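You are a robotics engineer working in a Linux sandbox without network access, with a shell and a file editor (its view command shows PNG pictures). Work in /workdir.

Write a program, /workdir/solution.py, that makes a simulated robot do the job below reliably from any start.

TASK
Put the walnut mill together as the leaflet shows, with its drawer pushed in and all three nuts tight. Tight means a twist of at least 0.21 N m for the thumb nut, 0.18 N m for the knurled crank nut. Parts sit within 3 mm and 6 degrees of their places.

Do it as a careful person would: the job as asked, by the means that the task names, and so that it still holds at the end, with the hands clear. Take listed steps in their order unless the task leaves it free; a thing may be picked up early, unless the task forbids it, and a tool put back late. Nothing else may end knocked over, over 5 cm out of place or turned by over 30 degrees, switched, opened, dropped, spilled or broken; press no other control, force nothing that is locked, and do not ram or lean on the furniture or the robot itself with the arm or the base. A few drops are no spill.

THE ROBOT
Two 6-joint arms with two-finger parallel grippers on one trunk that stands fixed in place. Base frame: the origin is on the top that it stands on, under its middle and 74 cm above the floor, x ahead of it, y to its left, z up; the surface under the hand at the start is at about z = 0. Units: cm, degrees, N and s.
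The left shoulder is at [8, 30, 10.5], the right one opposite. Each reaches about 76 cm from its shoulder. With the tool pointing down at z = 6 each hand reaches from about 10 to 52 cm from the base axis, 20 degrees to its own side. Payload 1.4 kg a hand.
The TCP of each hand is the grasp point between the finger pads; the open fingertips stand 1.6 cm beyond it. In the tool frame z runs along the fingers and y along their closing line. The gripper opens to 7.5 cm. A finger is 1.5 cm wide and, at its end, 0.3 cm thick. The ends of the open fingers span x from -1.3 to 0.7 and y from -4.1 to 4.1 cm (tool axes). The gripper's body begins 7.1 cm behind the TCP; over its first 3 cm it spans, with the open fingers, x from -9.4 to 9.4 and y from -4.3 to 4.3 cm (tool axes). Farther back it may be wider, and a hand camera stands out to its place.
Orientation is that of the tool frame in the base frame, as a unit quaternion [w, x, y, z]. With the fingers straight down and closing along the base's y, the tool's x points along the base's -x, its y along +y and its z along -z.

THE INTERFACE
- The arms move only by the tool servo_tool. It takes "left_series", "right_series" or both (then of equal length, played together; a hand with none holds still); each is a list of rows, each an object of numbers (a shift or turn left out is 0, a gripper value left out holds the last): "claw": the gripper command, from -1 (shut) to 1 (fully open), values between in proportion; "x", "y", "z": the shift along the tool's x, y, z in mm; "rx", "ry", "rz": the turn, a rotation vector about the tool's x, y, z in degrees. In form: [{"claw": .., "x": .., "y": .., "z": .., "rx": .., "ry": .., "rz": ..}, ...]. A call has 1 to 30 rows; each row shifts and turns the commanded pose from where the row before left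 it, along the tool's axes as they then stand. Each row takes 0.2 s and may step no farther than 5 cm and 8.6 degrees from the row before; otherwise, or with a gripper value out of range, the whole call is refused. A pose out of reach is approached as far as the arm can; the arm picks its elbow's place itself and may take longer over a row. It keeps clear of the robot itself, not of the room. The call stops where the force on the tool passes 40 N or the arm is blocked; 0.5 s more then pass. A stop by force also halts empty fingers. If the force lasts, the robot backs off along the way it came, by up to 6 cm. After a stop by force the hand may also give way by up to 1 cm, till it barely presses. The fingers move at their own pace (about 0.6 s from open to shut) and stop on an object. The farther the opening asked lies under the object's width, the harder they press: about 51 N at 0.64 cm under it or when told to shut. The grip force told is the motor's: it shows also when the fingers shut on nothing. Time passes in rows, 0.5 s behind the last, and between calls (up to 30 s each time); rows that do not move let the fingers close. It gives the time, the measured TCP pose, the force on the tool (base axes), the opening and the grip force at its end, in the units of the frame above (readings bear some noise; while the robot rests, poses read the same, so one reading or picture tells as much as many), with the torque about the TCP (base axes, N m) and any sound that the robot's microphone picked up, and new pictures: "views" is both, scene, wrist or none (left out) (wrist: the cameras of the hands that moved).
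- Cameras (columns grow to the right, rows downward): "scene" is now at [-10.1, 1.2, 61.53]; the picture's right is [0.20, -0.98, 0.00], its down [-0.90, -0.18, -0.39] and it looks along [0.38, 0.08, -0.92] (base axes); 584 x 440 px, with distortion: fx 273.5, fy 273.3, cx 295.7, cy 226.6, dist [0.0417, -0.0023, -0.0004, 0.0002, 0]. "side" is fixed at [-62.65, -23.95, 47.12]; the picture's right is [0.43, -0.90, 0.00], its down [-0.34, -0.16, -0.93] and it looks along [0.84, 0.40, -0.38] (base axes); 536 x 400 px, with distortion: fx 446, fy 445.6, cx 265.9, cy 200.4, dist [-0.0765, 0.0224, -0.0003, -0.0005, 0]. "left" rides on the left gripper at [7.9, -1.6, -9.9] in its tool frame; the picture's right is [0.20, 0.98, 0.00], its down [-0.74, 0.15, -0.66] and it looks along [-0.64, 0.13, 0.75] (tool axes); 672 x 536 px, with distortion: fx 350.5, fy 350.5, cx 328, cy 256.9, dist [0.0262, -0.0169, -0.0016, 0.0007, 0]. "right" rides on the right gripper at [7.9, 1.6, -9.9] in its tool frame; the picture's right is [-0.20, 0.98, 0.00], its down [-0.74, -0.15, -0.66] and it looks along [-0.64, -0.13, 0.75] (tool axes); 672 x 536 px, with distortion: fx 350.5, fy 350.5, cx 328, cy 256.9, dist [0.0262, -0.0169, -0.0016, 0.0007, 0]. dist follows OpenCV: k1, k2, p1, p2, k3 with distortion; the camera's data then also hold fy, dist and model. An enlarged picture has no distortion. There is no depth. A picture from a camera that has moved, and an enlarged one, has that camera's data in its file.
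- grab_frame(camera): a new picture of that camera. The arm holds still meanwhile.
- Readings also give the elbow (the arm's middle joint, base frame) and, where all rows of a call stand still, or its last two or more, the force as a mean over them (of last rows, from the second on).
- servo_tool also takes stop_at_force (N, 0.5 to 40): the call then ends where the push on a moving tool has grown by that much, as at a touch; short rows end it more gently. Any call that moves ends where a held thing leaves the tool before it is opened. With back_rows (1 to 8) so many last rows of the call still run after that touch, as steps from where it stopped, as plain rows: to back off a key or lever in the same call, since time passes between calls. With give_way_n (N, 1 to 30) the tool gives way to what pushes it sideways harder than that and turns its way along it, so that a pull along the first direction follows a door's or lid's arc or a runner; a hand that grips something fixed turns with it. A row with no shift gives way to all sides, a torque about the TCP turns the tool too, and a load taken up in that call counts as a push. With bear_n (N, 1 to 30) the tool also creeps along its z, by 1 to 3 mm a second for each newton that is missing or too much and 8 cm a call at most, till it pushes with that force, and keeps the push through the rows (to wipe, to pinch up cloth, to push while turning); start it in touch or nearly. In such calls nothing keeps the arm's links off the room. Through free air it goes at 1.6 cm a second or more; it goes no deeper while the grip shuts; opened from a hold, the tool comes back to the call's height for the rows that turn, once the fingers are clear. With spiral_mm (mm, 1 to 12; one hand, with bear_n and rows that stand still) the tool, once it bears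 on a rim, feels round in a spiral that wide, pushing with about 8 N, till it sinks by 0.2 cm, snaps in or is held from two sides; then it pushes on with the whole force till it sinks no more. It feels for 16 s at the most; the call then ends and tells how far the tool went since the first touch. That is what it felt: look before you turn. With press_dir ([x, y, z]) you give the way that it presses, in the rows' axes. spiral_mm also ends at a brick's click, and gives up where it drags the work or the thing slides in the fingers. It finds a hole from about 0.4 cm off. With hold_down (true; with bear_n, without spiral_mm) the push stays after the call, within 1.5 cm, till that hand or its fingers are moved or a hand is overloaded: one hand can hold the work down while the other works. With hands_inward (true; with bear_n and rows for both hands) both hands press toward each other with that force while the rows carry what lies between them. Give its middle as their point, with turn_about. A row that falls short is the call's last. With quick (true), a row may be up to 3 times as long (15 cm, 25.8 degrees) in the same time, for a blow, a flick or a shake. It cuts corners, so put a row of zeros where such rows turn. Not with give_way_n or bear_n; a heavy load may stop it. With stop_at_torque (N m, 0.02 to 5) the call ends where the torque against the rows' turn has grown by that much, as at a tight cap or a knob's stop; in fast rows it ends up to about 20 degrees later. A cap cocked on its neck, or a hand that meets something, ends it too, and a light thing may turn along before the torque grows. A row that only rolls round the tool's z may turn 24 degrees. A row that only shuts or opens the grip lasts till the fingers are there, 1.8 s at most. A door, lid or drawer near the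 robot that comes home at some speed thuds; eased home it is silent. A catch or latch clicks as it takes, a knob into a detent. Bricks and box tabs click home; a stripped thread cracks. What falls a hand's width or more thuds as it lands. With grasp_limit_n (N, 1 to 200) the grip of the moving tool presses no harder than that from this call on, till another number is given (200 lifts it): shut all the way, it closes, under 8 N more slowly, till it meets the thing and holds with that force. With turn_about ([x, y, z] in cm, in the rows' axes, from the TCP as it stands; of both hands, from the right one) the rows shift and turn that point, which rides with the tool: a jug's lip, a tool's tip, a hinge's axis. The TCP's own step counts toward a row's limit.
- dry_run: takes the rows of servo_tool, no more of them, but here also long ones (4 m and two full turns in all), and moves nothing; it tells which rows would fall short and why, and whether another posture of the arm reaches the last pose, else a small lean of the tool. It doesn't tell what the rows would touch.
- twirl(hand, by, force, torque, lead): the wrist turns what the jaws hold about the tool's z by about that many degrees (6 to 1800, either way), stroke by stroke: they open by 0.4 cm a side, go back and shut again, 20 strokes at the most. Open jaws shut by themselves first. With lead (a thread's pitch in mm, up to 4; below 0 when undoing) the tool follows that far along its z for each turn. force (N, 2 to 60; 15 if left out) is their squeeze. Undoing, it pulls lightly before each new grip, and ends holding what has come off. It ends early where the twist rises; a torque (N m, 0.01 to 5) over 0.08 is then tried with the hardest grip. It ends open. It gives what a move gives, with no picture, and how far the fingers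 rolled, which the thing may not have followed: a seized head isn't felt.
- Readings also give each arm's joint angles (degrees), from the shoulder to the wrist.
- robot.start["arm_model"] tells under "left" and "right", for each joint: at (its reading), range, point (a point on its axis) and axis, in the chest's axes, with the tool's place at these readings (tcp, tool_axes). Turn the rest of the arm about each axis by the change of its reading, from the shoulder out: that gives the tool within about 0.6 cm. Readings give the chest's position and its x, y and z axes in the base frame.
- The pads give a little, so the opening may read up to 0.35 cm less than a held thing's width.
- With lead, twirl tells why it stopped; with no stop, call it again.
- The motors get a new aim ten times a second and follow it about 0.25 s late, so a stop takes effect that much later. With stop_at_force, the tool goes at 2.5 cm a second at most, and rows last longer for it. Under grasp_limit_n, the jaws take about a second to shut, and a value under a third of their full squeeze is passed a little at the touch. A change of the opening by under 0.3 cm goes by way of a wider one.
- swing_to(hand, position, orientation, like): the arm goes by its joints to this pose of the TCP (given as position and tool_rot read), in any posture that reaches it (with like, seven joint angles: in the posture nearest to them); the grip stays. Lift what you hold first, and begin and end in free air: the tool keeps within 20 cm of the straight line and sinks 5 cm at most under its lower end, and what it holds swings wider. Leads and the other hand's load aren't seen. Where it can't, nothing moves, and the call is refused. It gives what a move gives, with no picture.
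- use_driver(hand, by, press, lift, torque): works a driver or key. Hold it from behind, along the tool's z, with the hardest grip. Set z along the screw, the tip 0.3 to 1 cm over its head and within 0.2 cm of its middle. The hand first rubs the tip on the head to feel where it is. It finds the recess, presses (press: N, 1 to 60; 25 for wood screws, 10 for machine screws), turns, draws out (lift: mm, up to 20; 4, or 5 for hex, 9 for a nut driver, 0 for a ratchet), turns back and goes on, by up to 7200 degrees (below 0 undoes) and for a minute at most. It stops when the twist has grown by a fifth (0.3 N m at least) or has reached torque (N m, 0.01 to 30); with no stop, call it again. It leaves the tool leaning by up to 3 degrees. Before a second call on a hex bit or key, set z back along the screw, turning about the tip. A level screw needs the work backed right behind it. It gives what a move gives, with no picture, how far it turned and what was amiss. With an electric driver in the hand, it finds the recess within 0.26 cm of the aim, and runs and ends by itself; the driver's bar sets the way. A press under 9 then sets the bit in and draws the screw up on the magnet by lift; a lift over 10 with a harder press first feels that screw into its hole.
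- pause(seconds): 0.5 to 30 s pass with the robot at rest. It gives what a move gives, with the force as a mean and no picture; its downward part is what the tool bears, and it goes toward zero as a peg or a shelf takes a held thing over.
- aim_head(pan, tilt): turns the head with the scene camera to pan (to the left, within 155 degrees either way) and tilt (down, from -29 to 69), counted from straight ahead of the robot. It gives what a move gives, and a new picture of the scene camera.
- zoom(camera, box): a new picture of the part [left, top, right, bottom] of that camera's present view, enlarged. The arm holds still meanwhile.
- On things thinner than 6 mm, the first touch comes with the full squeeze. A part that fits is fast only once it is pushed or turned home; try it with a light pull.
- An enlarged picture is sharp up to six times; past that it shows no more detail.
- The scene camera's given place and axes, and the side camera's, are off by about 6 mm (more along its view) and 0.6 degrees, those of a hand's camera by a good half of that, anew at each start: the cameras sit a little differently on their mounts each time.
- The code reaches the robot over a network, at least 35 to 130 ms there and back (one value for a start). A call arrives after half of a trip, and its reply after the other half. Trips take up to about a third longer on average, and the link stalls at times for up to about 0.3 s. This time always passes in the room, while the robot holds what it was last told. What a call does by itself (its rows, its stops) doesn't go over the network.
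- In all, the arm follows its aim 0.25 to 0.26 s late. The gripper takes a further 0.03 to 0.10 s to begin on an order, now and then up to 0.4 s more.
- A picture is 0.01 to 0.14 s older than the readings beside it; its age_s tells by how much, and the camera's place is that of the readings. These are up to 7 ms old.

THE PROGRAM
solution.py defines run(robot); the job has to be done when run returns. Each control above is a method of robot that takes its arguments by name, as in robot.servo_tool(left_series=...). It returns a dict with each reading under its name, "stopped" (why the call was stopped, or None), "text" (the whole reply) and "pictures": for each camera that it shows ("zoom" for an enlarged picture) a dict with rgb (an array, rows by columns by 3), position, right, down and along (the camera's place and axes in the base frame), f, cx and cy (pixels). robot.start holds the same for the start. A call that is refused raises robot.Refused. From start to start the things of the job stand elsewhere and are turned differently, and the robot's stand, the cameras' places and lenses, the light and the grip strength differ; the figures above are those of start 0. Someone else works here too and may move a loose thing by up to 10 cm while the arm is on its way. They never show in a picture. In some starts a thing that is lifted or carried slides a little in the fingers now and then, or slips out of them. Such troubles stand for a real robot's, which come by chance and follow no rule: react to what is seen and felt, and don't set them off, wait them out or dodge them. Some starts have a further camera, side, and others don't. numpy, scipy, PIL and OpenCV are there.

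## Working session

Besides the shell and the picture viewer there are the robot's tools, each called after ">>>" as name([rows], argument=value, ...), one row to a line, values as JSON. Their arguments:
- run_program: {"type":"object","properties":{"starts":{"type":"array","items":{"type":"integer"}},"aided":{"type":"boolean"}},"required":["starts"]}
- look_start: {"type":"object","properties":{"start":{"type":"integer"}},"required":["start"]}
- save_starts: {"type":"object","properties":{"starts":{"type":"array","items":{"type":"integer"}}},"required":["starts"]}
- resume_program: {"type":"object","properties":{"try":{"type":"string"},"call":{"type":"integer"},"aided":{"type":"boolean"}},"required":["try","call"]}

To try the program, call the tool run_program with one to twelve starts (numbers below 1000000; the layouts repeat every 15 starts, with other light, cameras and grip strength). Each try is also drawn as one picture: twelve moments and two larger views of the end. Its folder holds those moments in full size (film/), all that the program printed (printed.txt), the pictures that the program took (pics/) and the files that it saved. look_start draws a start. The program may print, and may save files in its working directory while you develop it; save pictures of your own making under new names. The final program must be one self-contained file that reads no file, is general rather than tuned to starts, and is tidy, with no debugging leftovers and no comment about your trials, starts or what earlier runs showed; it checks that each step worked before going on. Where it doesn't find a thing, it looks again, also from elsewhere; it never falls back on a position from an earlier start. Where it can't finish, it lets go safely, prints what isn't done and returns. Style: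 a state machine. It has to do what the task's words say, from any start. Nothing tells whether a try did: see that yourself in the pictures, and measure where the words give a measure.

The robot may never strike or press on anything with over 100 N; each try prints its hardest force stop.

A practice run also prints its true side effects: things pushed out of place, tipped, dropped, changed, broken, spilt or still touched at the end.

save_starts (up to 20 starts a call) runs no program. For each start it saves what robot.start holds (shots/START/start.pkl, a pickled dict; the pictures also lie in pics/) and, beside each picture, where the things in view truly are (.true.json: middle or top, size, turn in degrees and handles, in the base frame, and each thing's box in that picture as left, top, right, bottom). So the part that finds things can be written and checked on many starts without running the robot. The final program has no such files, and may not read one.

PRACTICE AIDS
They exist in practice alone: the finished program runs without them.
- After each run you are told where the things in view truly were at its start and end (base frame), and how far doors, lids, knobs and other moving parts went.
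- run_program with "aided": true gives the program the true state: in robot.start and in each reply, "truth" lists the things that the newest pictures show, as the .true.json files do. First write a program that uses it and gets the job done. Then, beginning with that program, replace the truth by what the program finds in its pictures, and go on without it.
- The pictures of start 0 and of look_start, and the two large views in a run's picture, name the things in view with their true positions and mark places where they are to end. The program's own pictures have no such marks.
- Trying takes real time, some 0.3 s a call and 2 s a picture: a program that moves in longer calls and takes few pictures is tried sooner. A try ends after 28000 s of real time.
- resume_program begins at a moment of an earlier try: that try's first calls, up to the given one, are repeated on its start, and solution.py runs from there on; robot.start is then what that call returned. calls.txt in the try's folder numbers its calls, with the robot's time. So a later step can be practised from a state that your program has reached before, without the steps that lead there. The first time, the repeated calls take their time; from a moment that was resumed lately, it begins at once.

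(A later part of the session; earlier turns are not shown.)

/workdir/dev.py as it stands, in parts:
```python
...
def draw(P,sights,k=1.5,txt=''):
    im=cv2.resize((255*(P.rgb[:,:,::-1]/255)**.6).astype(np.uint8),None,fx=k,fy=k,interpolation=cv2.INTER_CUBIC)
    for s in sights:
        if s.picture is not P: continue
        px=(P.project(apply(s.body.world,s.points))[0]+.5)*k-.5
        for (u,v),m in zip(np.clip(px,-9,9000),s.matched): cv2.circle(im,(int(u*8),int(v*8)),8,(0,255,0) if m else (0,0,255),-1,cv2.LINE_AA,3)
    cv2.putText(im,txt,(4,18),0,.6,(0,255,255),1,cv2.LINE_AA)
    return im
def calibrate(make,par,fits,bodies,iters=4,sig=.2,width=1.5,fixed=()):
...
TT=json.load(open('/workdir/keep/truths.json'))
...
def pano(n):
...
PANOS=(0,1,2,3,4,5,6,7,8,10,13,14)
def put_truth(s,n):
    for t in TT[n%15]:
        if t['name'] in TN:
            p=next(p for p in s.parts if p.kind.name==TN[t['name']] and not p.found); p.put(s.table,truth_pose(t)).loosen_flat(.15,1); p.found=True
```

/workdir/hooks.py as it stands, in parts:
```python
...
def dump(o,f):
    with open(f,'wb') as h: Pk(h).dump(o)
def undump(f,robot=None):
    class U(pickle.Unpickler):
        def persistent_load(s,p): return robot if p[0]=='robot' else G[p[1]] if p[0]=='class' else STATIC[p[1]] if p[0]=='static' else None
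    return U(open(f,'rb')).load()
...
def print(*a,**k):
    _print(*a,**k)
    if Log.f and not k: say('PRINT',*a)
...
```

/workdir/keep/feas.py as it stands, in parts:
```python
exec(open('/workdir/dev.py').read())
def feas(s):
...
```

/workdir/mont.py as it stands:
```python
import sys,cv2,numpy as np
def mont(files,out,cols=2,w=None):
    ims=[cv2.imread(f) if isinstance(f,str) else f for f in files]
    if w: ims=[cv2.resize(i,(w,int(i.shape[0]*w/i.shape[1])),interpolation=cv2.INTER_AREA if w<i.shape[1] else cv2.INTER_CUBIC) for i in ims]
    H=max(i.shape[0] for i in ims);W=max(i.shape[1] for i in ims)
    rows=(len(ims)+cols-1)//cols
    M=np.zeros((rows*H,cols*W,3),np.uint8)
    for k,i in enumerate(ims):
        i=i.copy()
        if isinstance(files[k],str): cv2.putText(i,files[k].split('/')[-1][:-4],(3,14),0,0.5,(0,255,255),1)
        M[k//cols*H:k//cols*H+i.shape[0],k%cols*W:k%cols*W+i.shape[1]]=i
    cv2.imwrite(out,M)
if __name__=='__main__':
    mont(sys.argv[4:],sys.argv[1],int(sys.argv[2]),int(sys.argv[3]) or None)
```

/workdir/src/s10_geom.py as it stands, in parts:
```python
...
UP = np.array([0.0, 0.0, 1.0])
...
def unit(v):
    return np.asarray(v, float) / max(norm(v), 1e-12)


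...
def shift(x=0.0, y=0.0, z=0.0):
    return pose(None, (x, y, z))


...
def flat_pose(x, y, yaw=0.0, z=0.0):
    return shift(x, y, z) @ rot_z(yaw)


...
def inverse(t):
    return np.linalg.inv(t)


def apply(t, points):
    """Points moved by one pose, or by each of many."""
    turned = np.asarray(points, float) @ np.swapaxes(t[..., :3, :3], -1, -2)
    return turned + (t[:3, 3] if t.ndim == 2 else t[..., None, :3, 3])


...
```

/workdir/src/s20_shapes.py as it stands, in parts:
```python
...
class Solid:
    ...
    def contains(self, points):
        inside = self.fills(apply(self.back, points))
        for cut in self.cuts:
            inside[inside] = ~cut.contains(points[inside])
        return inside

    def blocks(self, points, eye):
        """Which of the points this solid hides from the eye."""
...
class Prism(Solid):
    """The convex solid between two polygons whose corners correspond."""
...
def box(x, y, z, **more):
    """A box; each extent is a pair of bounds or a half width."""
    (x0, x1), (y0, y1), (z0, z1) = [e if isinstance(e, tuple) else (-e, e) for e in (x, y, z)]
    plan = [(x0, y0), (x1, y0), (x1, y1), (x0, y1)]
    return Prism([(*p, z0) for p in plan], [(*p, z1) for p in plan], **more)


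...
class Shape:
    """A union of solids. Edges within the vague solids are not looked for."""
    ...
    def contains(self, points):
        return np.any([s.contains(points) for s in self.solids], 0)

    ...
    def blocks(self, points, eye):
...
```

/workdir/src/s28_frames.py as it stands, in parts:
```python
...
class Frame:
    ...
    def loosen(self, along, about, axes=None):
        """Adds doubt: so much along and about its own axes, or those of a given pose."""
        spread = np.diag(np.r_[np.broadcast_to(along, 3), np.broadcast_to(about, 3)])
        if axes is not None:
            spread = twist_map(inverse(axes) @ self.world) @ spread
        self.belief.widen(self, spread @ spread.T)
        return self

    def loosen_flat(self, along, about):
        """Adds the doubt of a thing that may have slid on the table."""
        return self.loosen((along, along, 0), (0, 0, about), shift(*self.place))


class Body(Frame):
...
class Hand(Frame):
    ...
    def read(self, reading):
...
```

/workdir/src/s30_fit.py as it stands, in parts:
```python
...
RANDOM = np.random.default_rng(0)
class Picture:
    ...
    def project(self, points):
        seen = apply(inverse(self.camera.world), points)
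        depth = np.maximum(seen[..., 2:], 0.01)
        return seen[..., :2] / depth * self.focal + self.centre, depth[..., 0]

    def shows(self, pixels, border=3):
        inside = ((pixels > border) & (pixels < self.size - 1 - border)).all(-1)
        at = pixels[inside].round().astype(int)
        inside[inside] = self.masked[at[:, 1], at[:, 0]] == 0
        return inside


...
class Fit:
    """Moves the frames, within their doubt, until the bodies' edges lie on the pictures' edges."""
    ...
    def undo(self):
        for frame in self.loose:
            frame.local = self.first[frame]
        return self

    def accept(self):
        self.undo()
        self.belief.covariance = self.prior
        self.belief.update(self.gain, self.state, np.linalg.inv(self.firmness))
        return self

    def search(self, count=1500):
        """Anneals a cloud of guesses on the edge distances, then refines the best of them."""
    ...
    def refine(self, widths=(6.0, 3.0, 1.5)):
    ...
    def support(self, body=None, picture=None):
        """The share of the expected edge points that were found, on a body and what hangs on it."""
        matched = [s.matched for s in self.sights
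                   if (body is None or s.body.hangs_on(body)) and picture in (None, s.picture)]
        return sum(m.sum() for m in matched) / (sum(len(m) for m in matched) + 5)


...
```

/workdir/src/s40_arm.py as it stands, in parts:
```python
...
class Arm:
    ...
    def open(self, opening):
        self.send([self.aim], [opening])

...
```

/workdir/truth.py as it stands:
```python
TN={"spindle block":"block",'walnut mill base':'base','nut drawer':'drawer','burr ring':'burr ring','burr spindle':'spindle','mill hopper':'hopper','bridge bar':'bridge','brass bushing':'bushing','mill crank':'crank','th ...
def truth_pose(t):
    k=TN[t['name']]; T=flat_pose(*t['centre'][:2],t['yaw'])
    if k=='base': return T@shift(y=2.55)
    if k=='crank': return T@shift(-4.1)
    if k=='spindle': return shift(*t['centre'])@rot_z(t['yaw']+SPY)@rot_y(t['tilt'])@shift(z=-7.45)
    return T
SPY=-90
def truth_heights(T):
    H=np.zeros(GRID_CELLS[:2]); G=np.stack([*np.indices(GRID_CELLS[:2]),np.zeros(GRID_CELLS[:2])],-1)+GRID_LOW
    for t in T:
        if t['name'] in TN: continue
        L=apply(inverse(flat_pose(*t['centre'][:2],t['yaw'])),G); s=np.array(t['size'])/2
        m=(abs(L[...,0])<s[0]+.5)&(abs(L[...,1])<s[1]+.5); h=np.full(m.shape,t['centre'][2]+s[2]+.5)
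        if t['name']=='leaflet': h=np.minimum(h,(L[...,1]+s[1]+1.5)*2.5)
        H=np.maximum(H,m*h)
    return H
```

View /tmp/m.jpg

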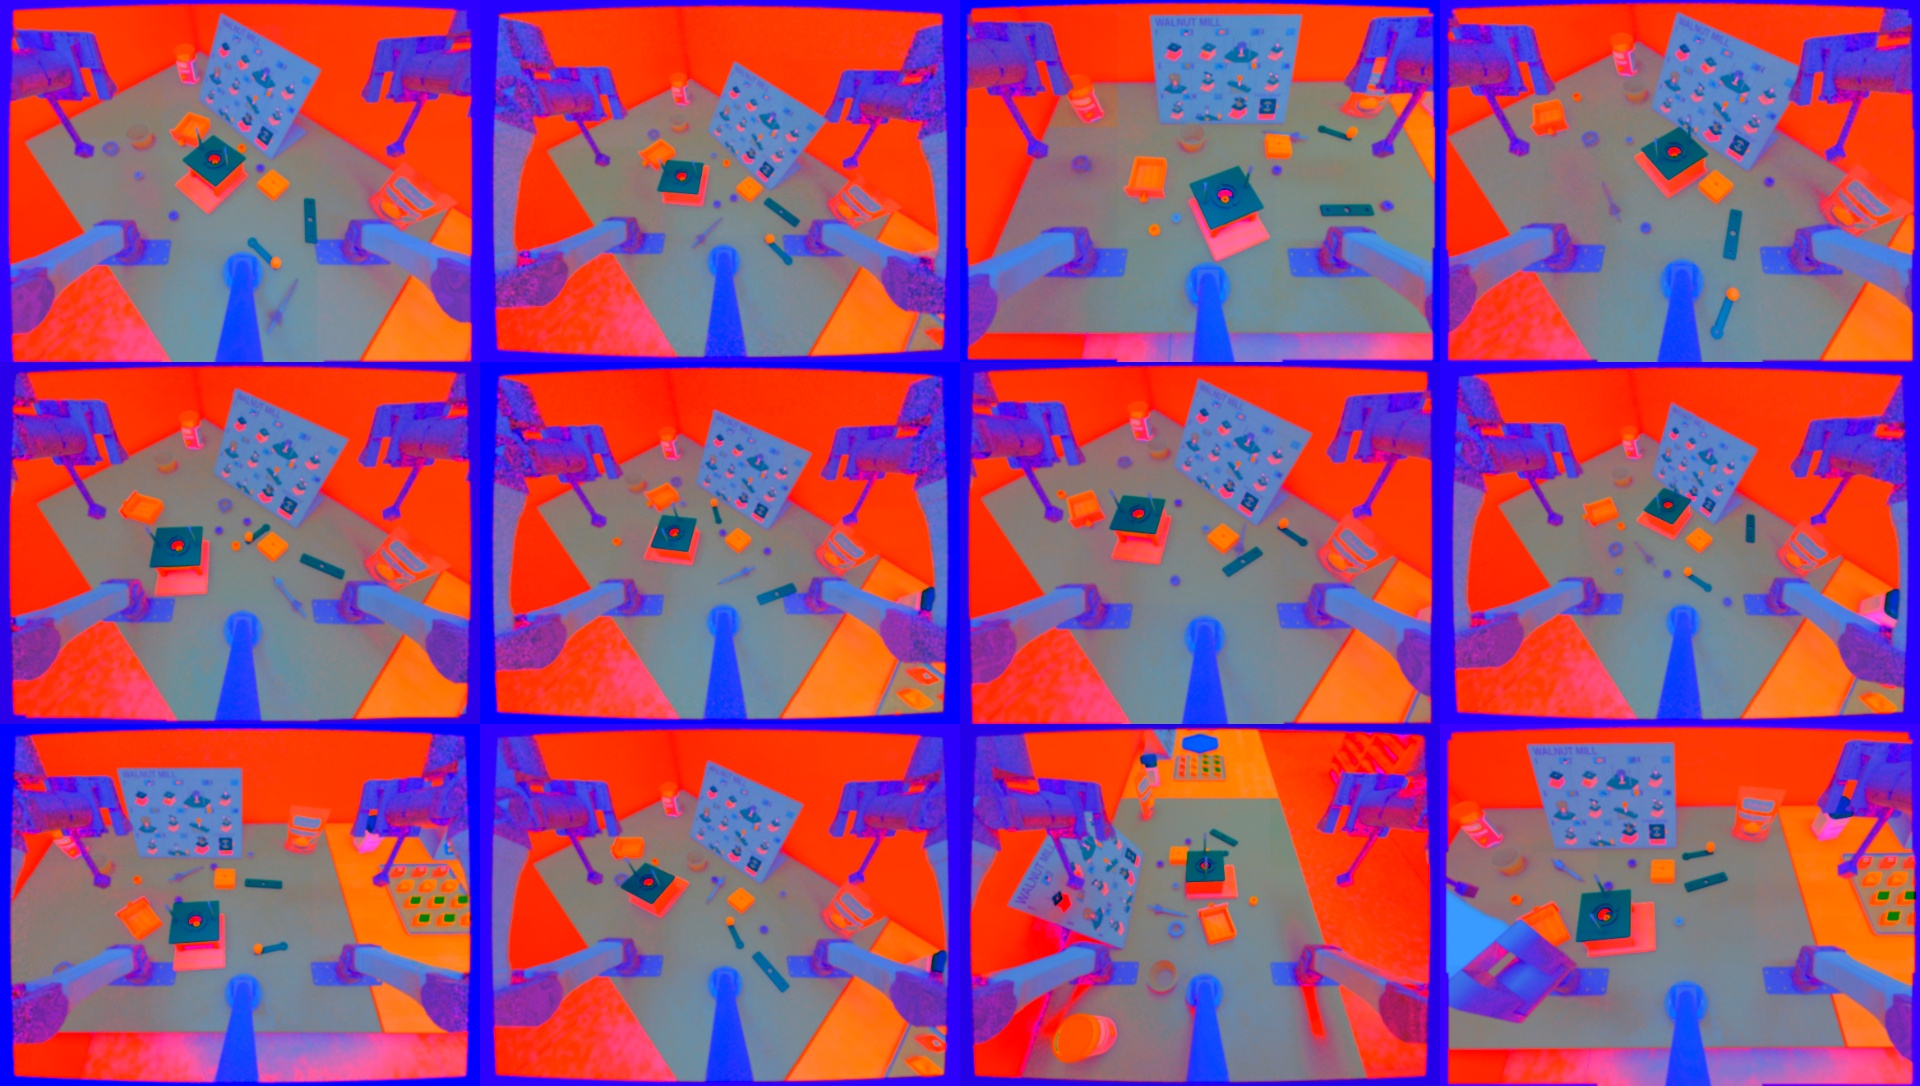

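```bash
cd /workdir; cat > /tmp/y.py <<'E'
exec(open('/workdir/dev.py').read())
print([t for t in TT[0] if t['name']=='leaflet'],[t['size'] for T in TT for t in T if t['name']=='leaflet'])
def make(w,top,back,foot):
    return Shape(Prism(*[[(x,0,0),(x,.4,0),(x,back+.4,top),(x,back,top)] for x in (-w,w)]),box(w,(0,foot),(0,.4)))
par=dict(w=21,top=26.3,back=12,foot=19); fits=[];bodies=[];ims=[]; keep=[]
for n in PANOS:
    s,P=pano(n); put_truth(s,n)
    for p in s.parts:
        if p.kind.name=='spindle': p.loosen(.1,1)
    F=Fit([(P,p) for p in s.parts],s.occluders).search().accept(); keep.append((s,n))
    print(n,' '.join(f'{p.kind.name[:7]}={F.support(p):.2f}' for p in s.parts))
    t=[t for t in TT[n] if t['name']=='leaflet']
    if not t: continue
    b=Body(make(**par),s.table,flat_pose(*t[0]['centre'][:2],t[0]['yaw'])@shift(y=-9.5)).loosen_flat(.3,1); bodies.append(b); fits.append(Fit([(P,b)],s.occluders).search())
dump(keep,'/tmp/keep.pkl')
par=calibrate(make,par,fits,bodies,iters=5,sig=2,width=6); par=calibrate(make,par,fits,bodies,iters=3,sig=2,width=2)
print([round(F.support(),2) for F in fits])
cv2.imwrite('/tmp/m.jpg',np.hstack([draw(F.pairs[0][0],F.sights,1)[:700,500:1300] for F in (fits[0],fits[2])]))
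E
python3 /tmp/y.py
```

```text
[{'name': 'leaflet', 'centre': [59.3, -2.9, 13.3], 'size': [42.0, 19.3, 26.5], 'yaw': -138.0, 'tilt': 0, 'foot_top_z': [0.0, 26.5]}] [[42.0, 19.3, 26.5], [42.0, 19.3, 26.5], [42.0, 19.3, 26.5], [42.0, 19.3, 26.5], [42.0, 19.3, 26.5], [42.0, 19.3, 26.5], [42.0, 19.3, 26.5], [42.0, 19.3, 26.5], [42.0, 19.3, 26.5], [42.0, 19.3, 26.5], [42.0, 19.3, 26.5], [42.0, 19.3, 26.5], [42.0, 19.3, 26.5], [42.0, 19.3, 26.5]]
0 base=0.77 block=0.95 drawer=0.75 burr ri=0.70 spindle=0.67 hopper=0.89 bridge=0.87 bushing=0.91 thumb n=0.84 crank=0.93 crank n=0.81 thumb n=0.79
1 base=0.81 block=0.94 drawer=0.74 burr ri=0.73 spindle=0.73 hopper=0.86 bridge=0.96 bushing=0.84 thumb n=0.78 crank=0.91 crank n=0.57 thumb n=0.73
2 base=0.82 block=0.93 drawer=0.91 burr ri=0.84 spindle=0.66 hopper=0.90 bridge=0.96 bushing=0.94 thumb n=0.83 crank=0.91 crank n=0.84 thumb n=0.74
3 base=0.77 block=0.95 drawer=0.82 burr ri=0.73 spindle=0.67 hopper=0.85 bridge=0.95 bushing=0.89 thumb n=0.71 crank=0.93 crank n=0.52 thumb n=0.88
4 base=0.79 block=0.94 drawer=0.84 burr ri=0.68 spindle=0.84 hopper=0.86 bridge=0.96 bushing=0.90 thumb n=0.75 crank=0.82 crank n=0.67 thumb n=0.73
5 base=0.77 block=0.94 drawer=0.80 burr ri=0.68 spindle=0.70 hopper=0.85 bridge=0.92 bushing=0.85 thumb n=0.74 crank=0.81 crank n=0.63 thumb n=0.85
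6 base=0.74 block=0.96 drawer=0.79 burr ri=0.85 spindle=0.52 hopper=0.86 bridge=0.94 bushing=0.83 thumb n=0.61 crank=0.91 crank n=0.72 thumb n=0.85
7 base=0.77 block=0.93 drawer=0.82 burr ri=0.81 spindle=0.76 hopper=0.85 bridge=0.76 bushing=0.82 thumb n=0.82 crank=0.90 crank n=0.61 thumb n=0.84
8 base=0.80 block=0.95 drawer=0.96 burr ri=0.82 spindle=0.81 hopper=0.77 bridge=0.94 bushing=0.88 thumb n=0.75 crank=0.92 crank n=0.56 thumb n=0.76
10 base=0.77 block=0.93 drawer=0.83 burr ri=0.69 spindle=0.77 hopper=0.86 bridge=0.94 bushing=0.83 thumb n=0.74 crank=0.86 crank n=0.64 thumb n=0.75
13 base=0.82 block=0.91 drawer=0.90 burr ri=0.83 spindle=0.82 hopper=0.45 bridge=0.94 bushing=0.93 thumb n=0.49 crank=0.84 crank n=0.81 thumb n=0.62
14 base=0.80 block=0.96 drawer=0.96 burr ri=0.00 spindle=0.81 hopper=0.89 bridge=0.95 bushing=0.79 thumb n=0.76 crank=0.88 crank n=0.81 thumb n=0.76
w=21.178(9), top=24.469(16), back=13.102(20), foot=18.865(17)
w=21.269(9), top=23.777(16), back=13.472(21), foot=18.847(18)
[np.float64(0.93), np.float64(0.92), np.float64(0.37), np.float64(0.91), np.float64(0.92), np.float64(0.92), np.float64(0.92), np.float64(0.96), np.float64(0.98), np.float64(0.93), np.float64(0.86)]
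```

View /tmp/m.jpg

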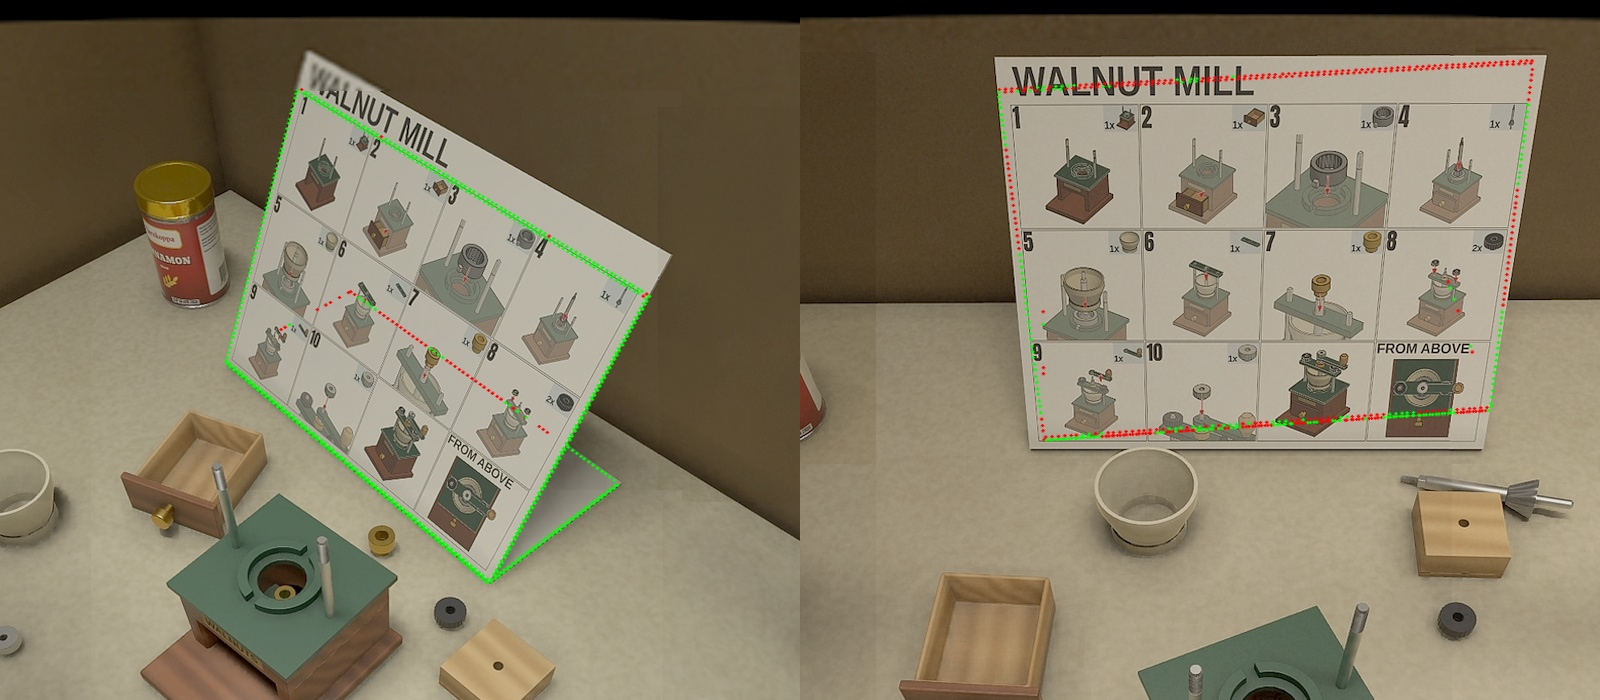

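```bash
cd /workdir; cat > /tmp/y.py <<'E'
exec(open('/workdir/dev.py').read())
def tints(P):
    g=np.log(cv2.pyrDown(P.rgb.astype(np.float32))+8)@np.array([[0,1,0],[1,-1,0],[0,-1,1]],np.float32).T
    px=P.project(np.array([(x,y,0) for x in range(10,45) for y in range(-20,21)]))[0].astype(int)//2; m=np.median(g[px[:,1],px[:,0]],0)
    sm=cv2.resize(g,None,fx=1/6,fy=1/6,interpolation=cv2.INTER_AREA); t=m
    for k in range(3):
        w=np.exp(-.5*(((sm-t)/(.4,.025,.035))**2).sum(2))[...,None].astype(np.float32)
        t=(cv2.GaussianBlur(w*sm,(0,0),6)+1e-3*m)/(cv2.GaussianBlur(w,(0,0),6)[...,None]+1e-3)
    return g-cv2.resize(t,g.shape[1::-1])
D={}
for s,n in undump('/tmp/keep.pkl'):
    _,P=pano(n); P.camera=s.scene; t=tints(P); eye=s.scene.place
    for p in s.parts:
        if Fit([(P,p)],s.occluders).refine((1.5,)).undo().support()<.5: continue
        for so in p.shape.solids:
            pts=apply(so.at,RANDOM.uniform(so.low,so.high,(4000,3))); pts=pts[so.contains(pts)]; e=apply(inverse(p.world),eye)
            pts=pts[~p.shape.blocks(pts+.15*unit(e),e)]; px=P.project(apply(p.world,pts))[0]; px=(px[P.shows(px)]/2).round().astype(int)
            D.setdefault(so.colour+':'+p.kind.name,[]).append(t[px[:,1],px[:,0]][:150])
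    pts=np.c_[RANDOM.uniform((0,-20),(45,25),(1500,2)),np.zeros(1500)]
    for o in s.occluders: b=inverse(o.world); pts=pts[~o.shape.blocks(apply(b,pts+.1*UP),apply(b,eye))]
    px=(P.project(pts)[0]/2).round().astype(int); D.setdefault('table',[]).append(t[px[:,1],px[:,0]])
    for l in TT[n]:
        if l['name']=='leaflet':
            u=RANDOM.uniform((-19,.1),(19,.9),(300,2)); px=P.project(apply(flat_pose(*l['centre'][:2],l['yaw']),np.c_[u[:,0],15*u[:,1]-9.6,26.5*u[:,1]]))[0]; px=(px[P.shows(px)]/2).round().astype(int); D.setdefault('paper',[]).append(t[px[:,1],px[:,0]])
for k in sorted(D):
    v=np.vstack(D[k]); print(f'{k:18}',len(v),*[np.percentile(v[:,c],(3,15,50,85,97)).round(2) for c in range(3)])
E
python3 /tmp/y.py | sed -E 's/ +/ /g'
```

```text
black:thumb nut 3600 [-1.91 -1.32 -1.14 -0.85 -0.52] [-0.07 -0.06 -0.04 0. 0.02] [-0.02 0.02 0.16 0.19 0.21]
brass:base 1614 [-1.68 -1.5 -0.78 -0.45 -0.28] [-0.25 -0.06 0.15 0.17 0.19] [-0.82 -0.65 -0.51 -0.32 -0.12]
brass:bushing 1800 [-1.53 -0.99 -0.59 -0.38 -0.07] [0.08 0.16 0.22 0.26 0.39] [-0.97 -0.84 -0.66 -0.43 -0.15]
brass:drawer 1567 [-1.41 -1.11 -0.68 -0.32 0.19] [0.03 0.13 0.23 0.3 0.39] [-0.98 -0.86 -0.65 -0.35 -0.15]
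cream:hopper 1221 [-0.98 -0.5 -0.18 -0.02 0.17] [-0.02 -0.01 0.01 0.04 0.05] [-0.13 -0.09 -0.02 0. 0.06]
green:base 3600 [-1.67 -1.03 -0.63 -0.55 -0.48] [-0.52 -0.41 -0.37 -0.32 -0.18] [-0.13 -0.04 -0.01 0.01 0.03]
green:bridge 1500 [-1.41 -0.94 -0.68 -0.56 -0.46] [-0.39 -0.37 -0.31 -0.14 -0.03] [-0.12 -0.05 -0.02 0.01 0.04]
green:crank 3600 [-1.31 -0.93 -0.67 -0.48 -0.27] [-0.4 -0.38 -0.25 -0.13 -0.03] [-0.11 -0.05 -0.01 0.04 0.07]
iron:burr ring 4066 [-0.8 -0.66 -0.42 -0.11 0.11] [-0.07 -0.05 -0.03 -0. 0.01] [-0.02 0.01 0.07 0.16 0.18]
pale wood:block 1800 [-0.91 -0.72 -0.13 -0.02 0.02] [0.13 0.16 0.18 0.21 0.24] [-0.35 -0.29 -0.26 -0.22 -0.17]
pale wood:crank 1770 [-1.06 -0.74 -0.34 -0.13 -0.06] [-0.37 0.11 0.19 0.22 0.24] [-0.36 -0.32 -0.26 -0.15 -0.04]
pale wood:drawer 1757 [-1.11 -0.75 -0.42 -0.19 -0.09] [0.04 0.17 0.21 0.26 0.3 ] [-0.4 -0.34 -0.24 -0.16 -0.04]
paper 3300 [-0.97 -0.37 0.16 0.3 0.39] [-0.14 -0.05 -0.03 0. 0.18] [-0.07 0. 0.06 0.12 0.14]
red wood:base 1751 [-2.06 -1.25 -0.88 -0.6 -0.44] [0.04 0.22 0.31 0.37 0.42] [-0.27 -0.19 -0.09 -0.02 0.03]
red wood:drawer 1781 [-1.66 -1.32 -0.94 -0.62 -0.38] [0.09 0.21 0.32 0.38 0.45] [-0.4 -0.26 -0.16 -0.06 0.01]
steel:base 3600 [-1.02 -0.87 -0.58 -0.25 0.06] [-0.38 -0.3 -0.08 -0.02 0. ] [-0.07 -0.04 -0.01 0.12 0.17]
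steel:crank nut 1650 [-0.92 -0.42 -0.27 0.09 0.2 ] [-0.06 -0.06 -0.04 -0. 0.01] [-0.03 0. 0.13 0.16 0.17]
steel:spindle 4491 [-0.82 -0.65 -0.42 -0.15 0.26] [-0.07 -0.04 -0.01 0. 0.01] [-0.03 -0. 0.05 0.13 0.17]
table 13424 [-0.67 -0.07 0.02 0.06 0.09] [-0.04 -0.01 -0. 0. 0.01] [-0.02 -0.01 0. 0.01 0.12]
```

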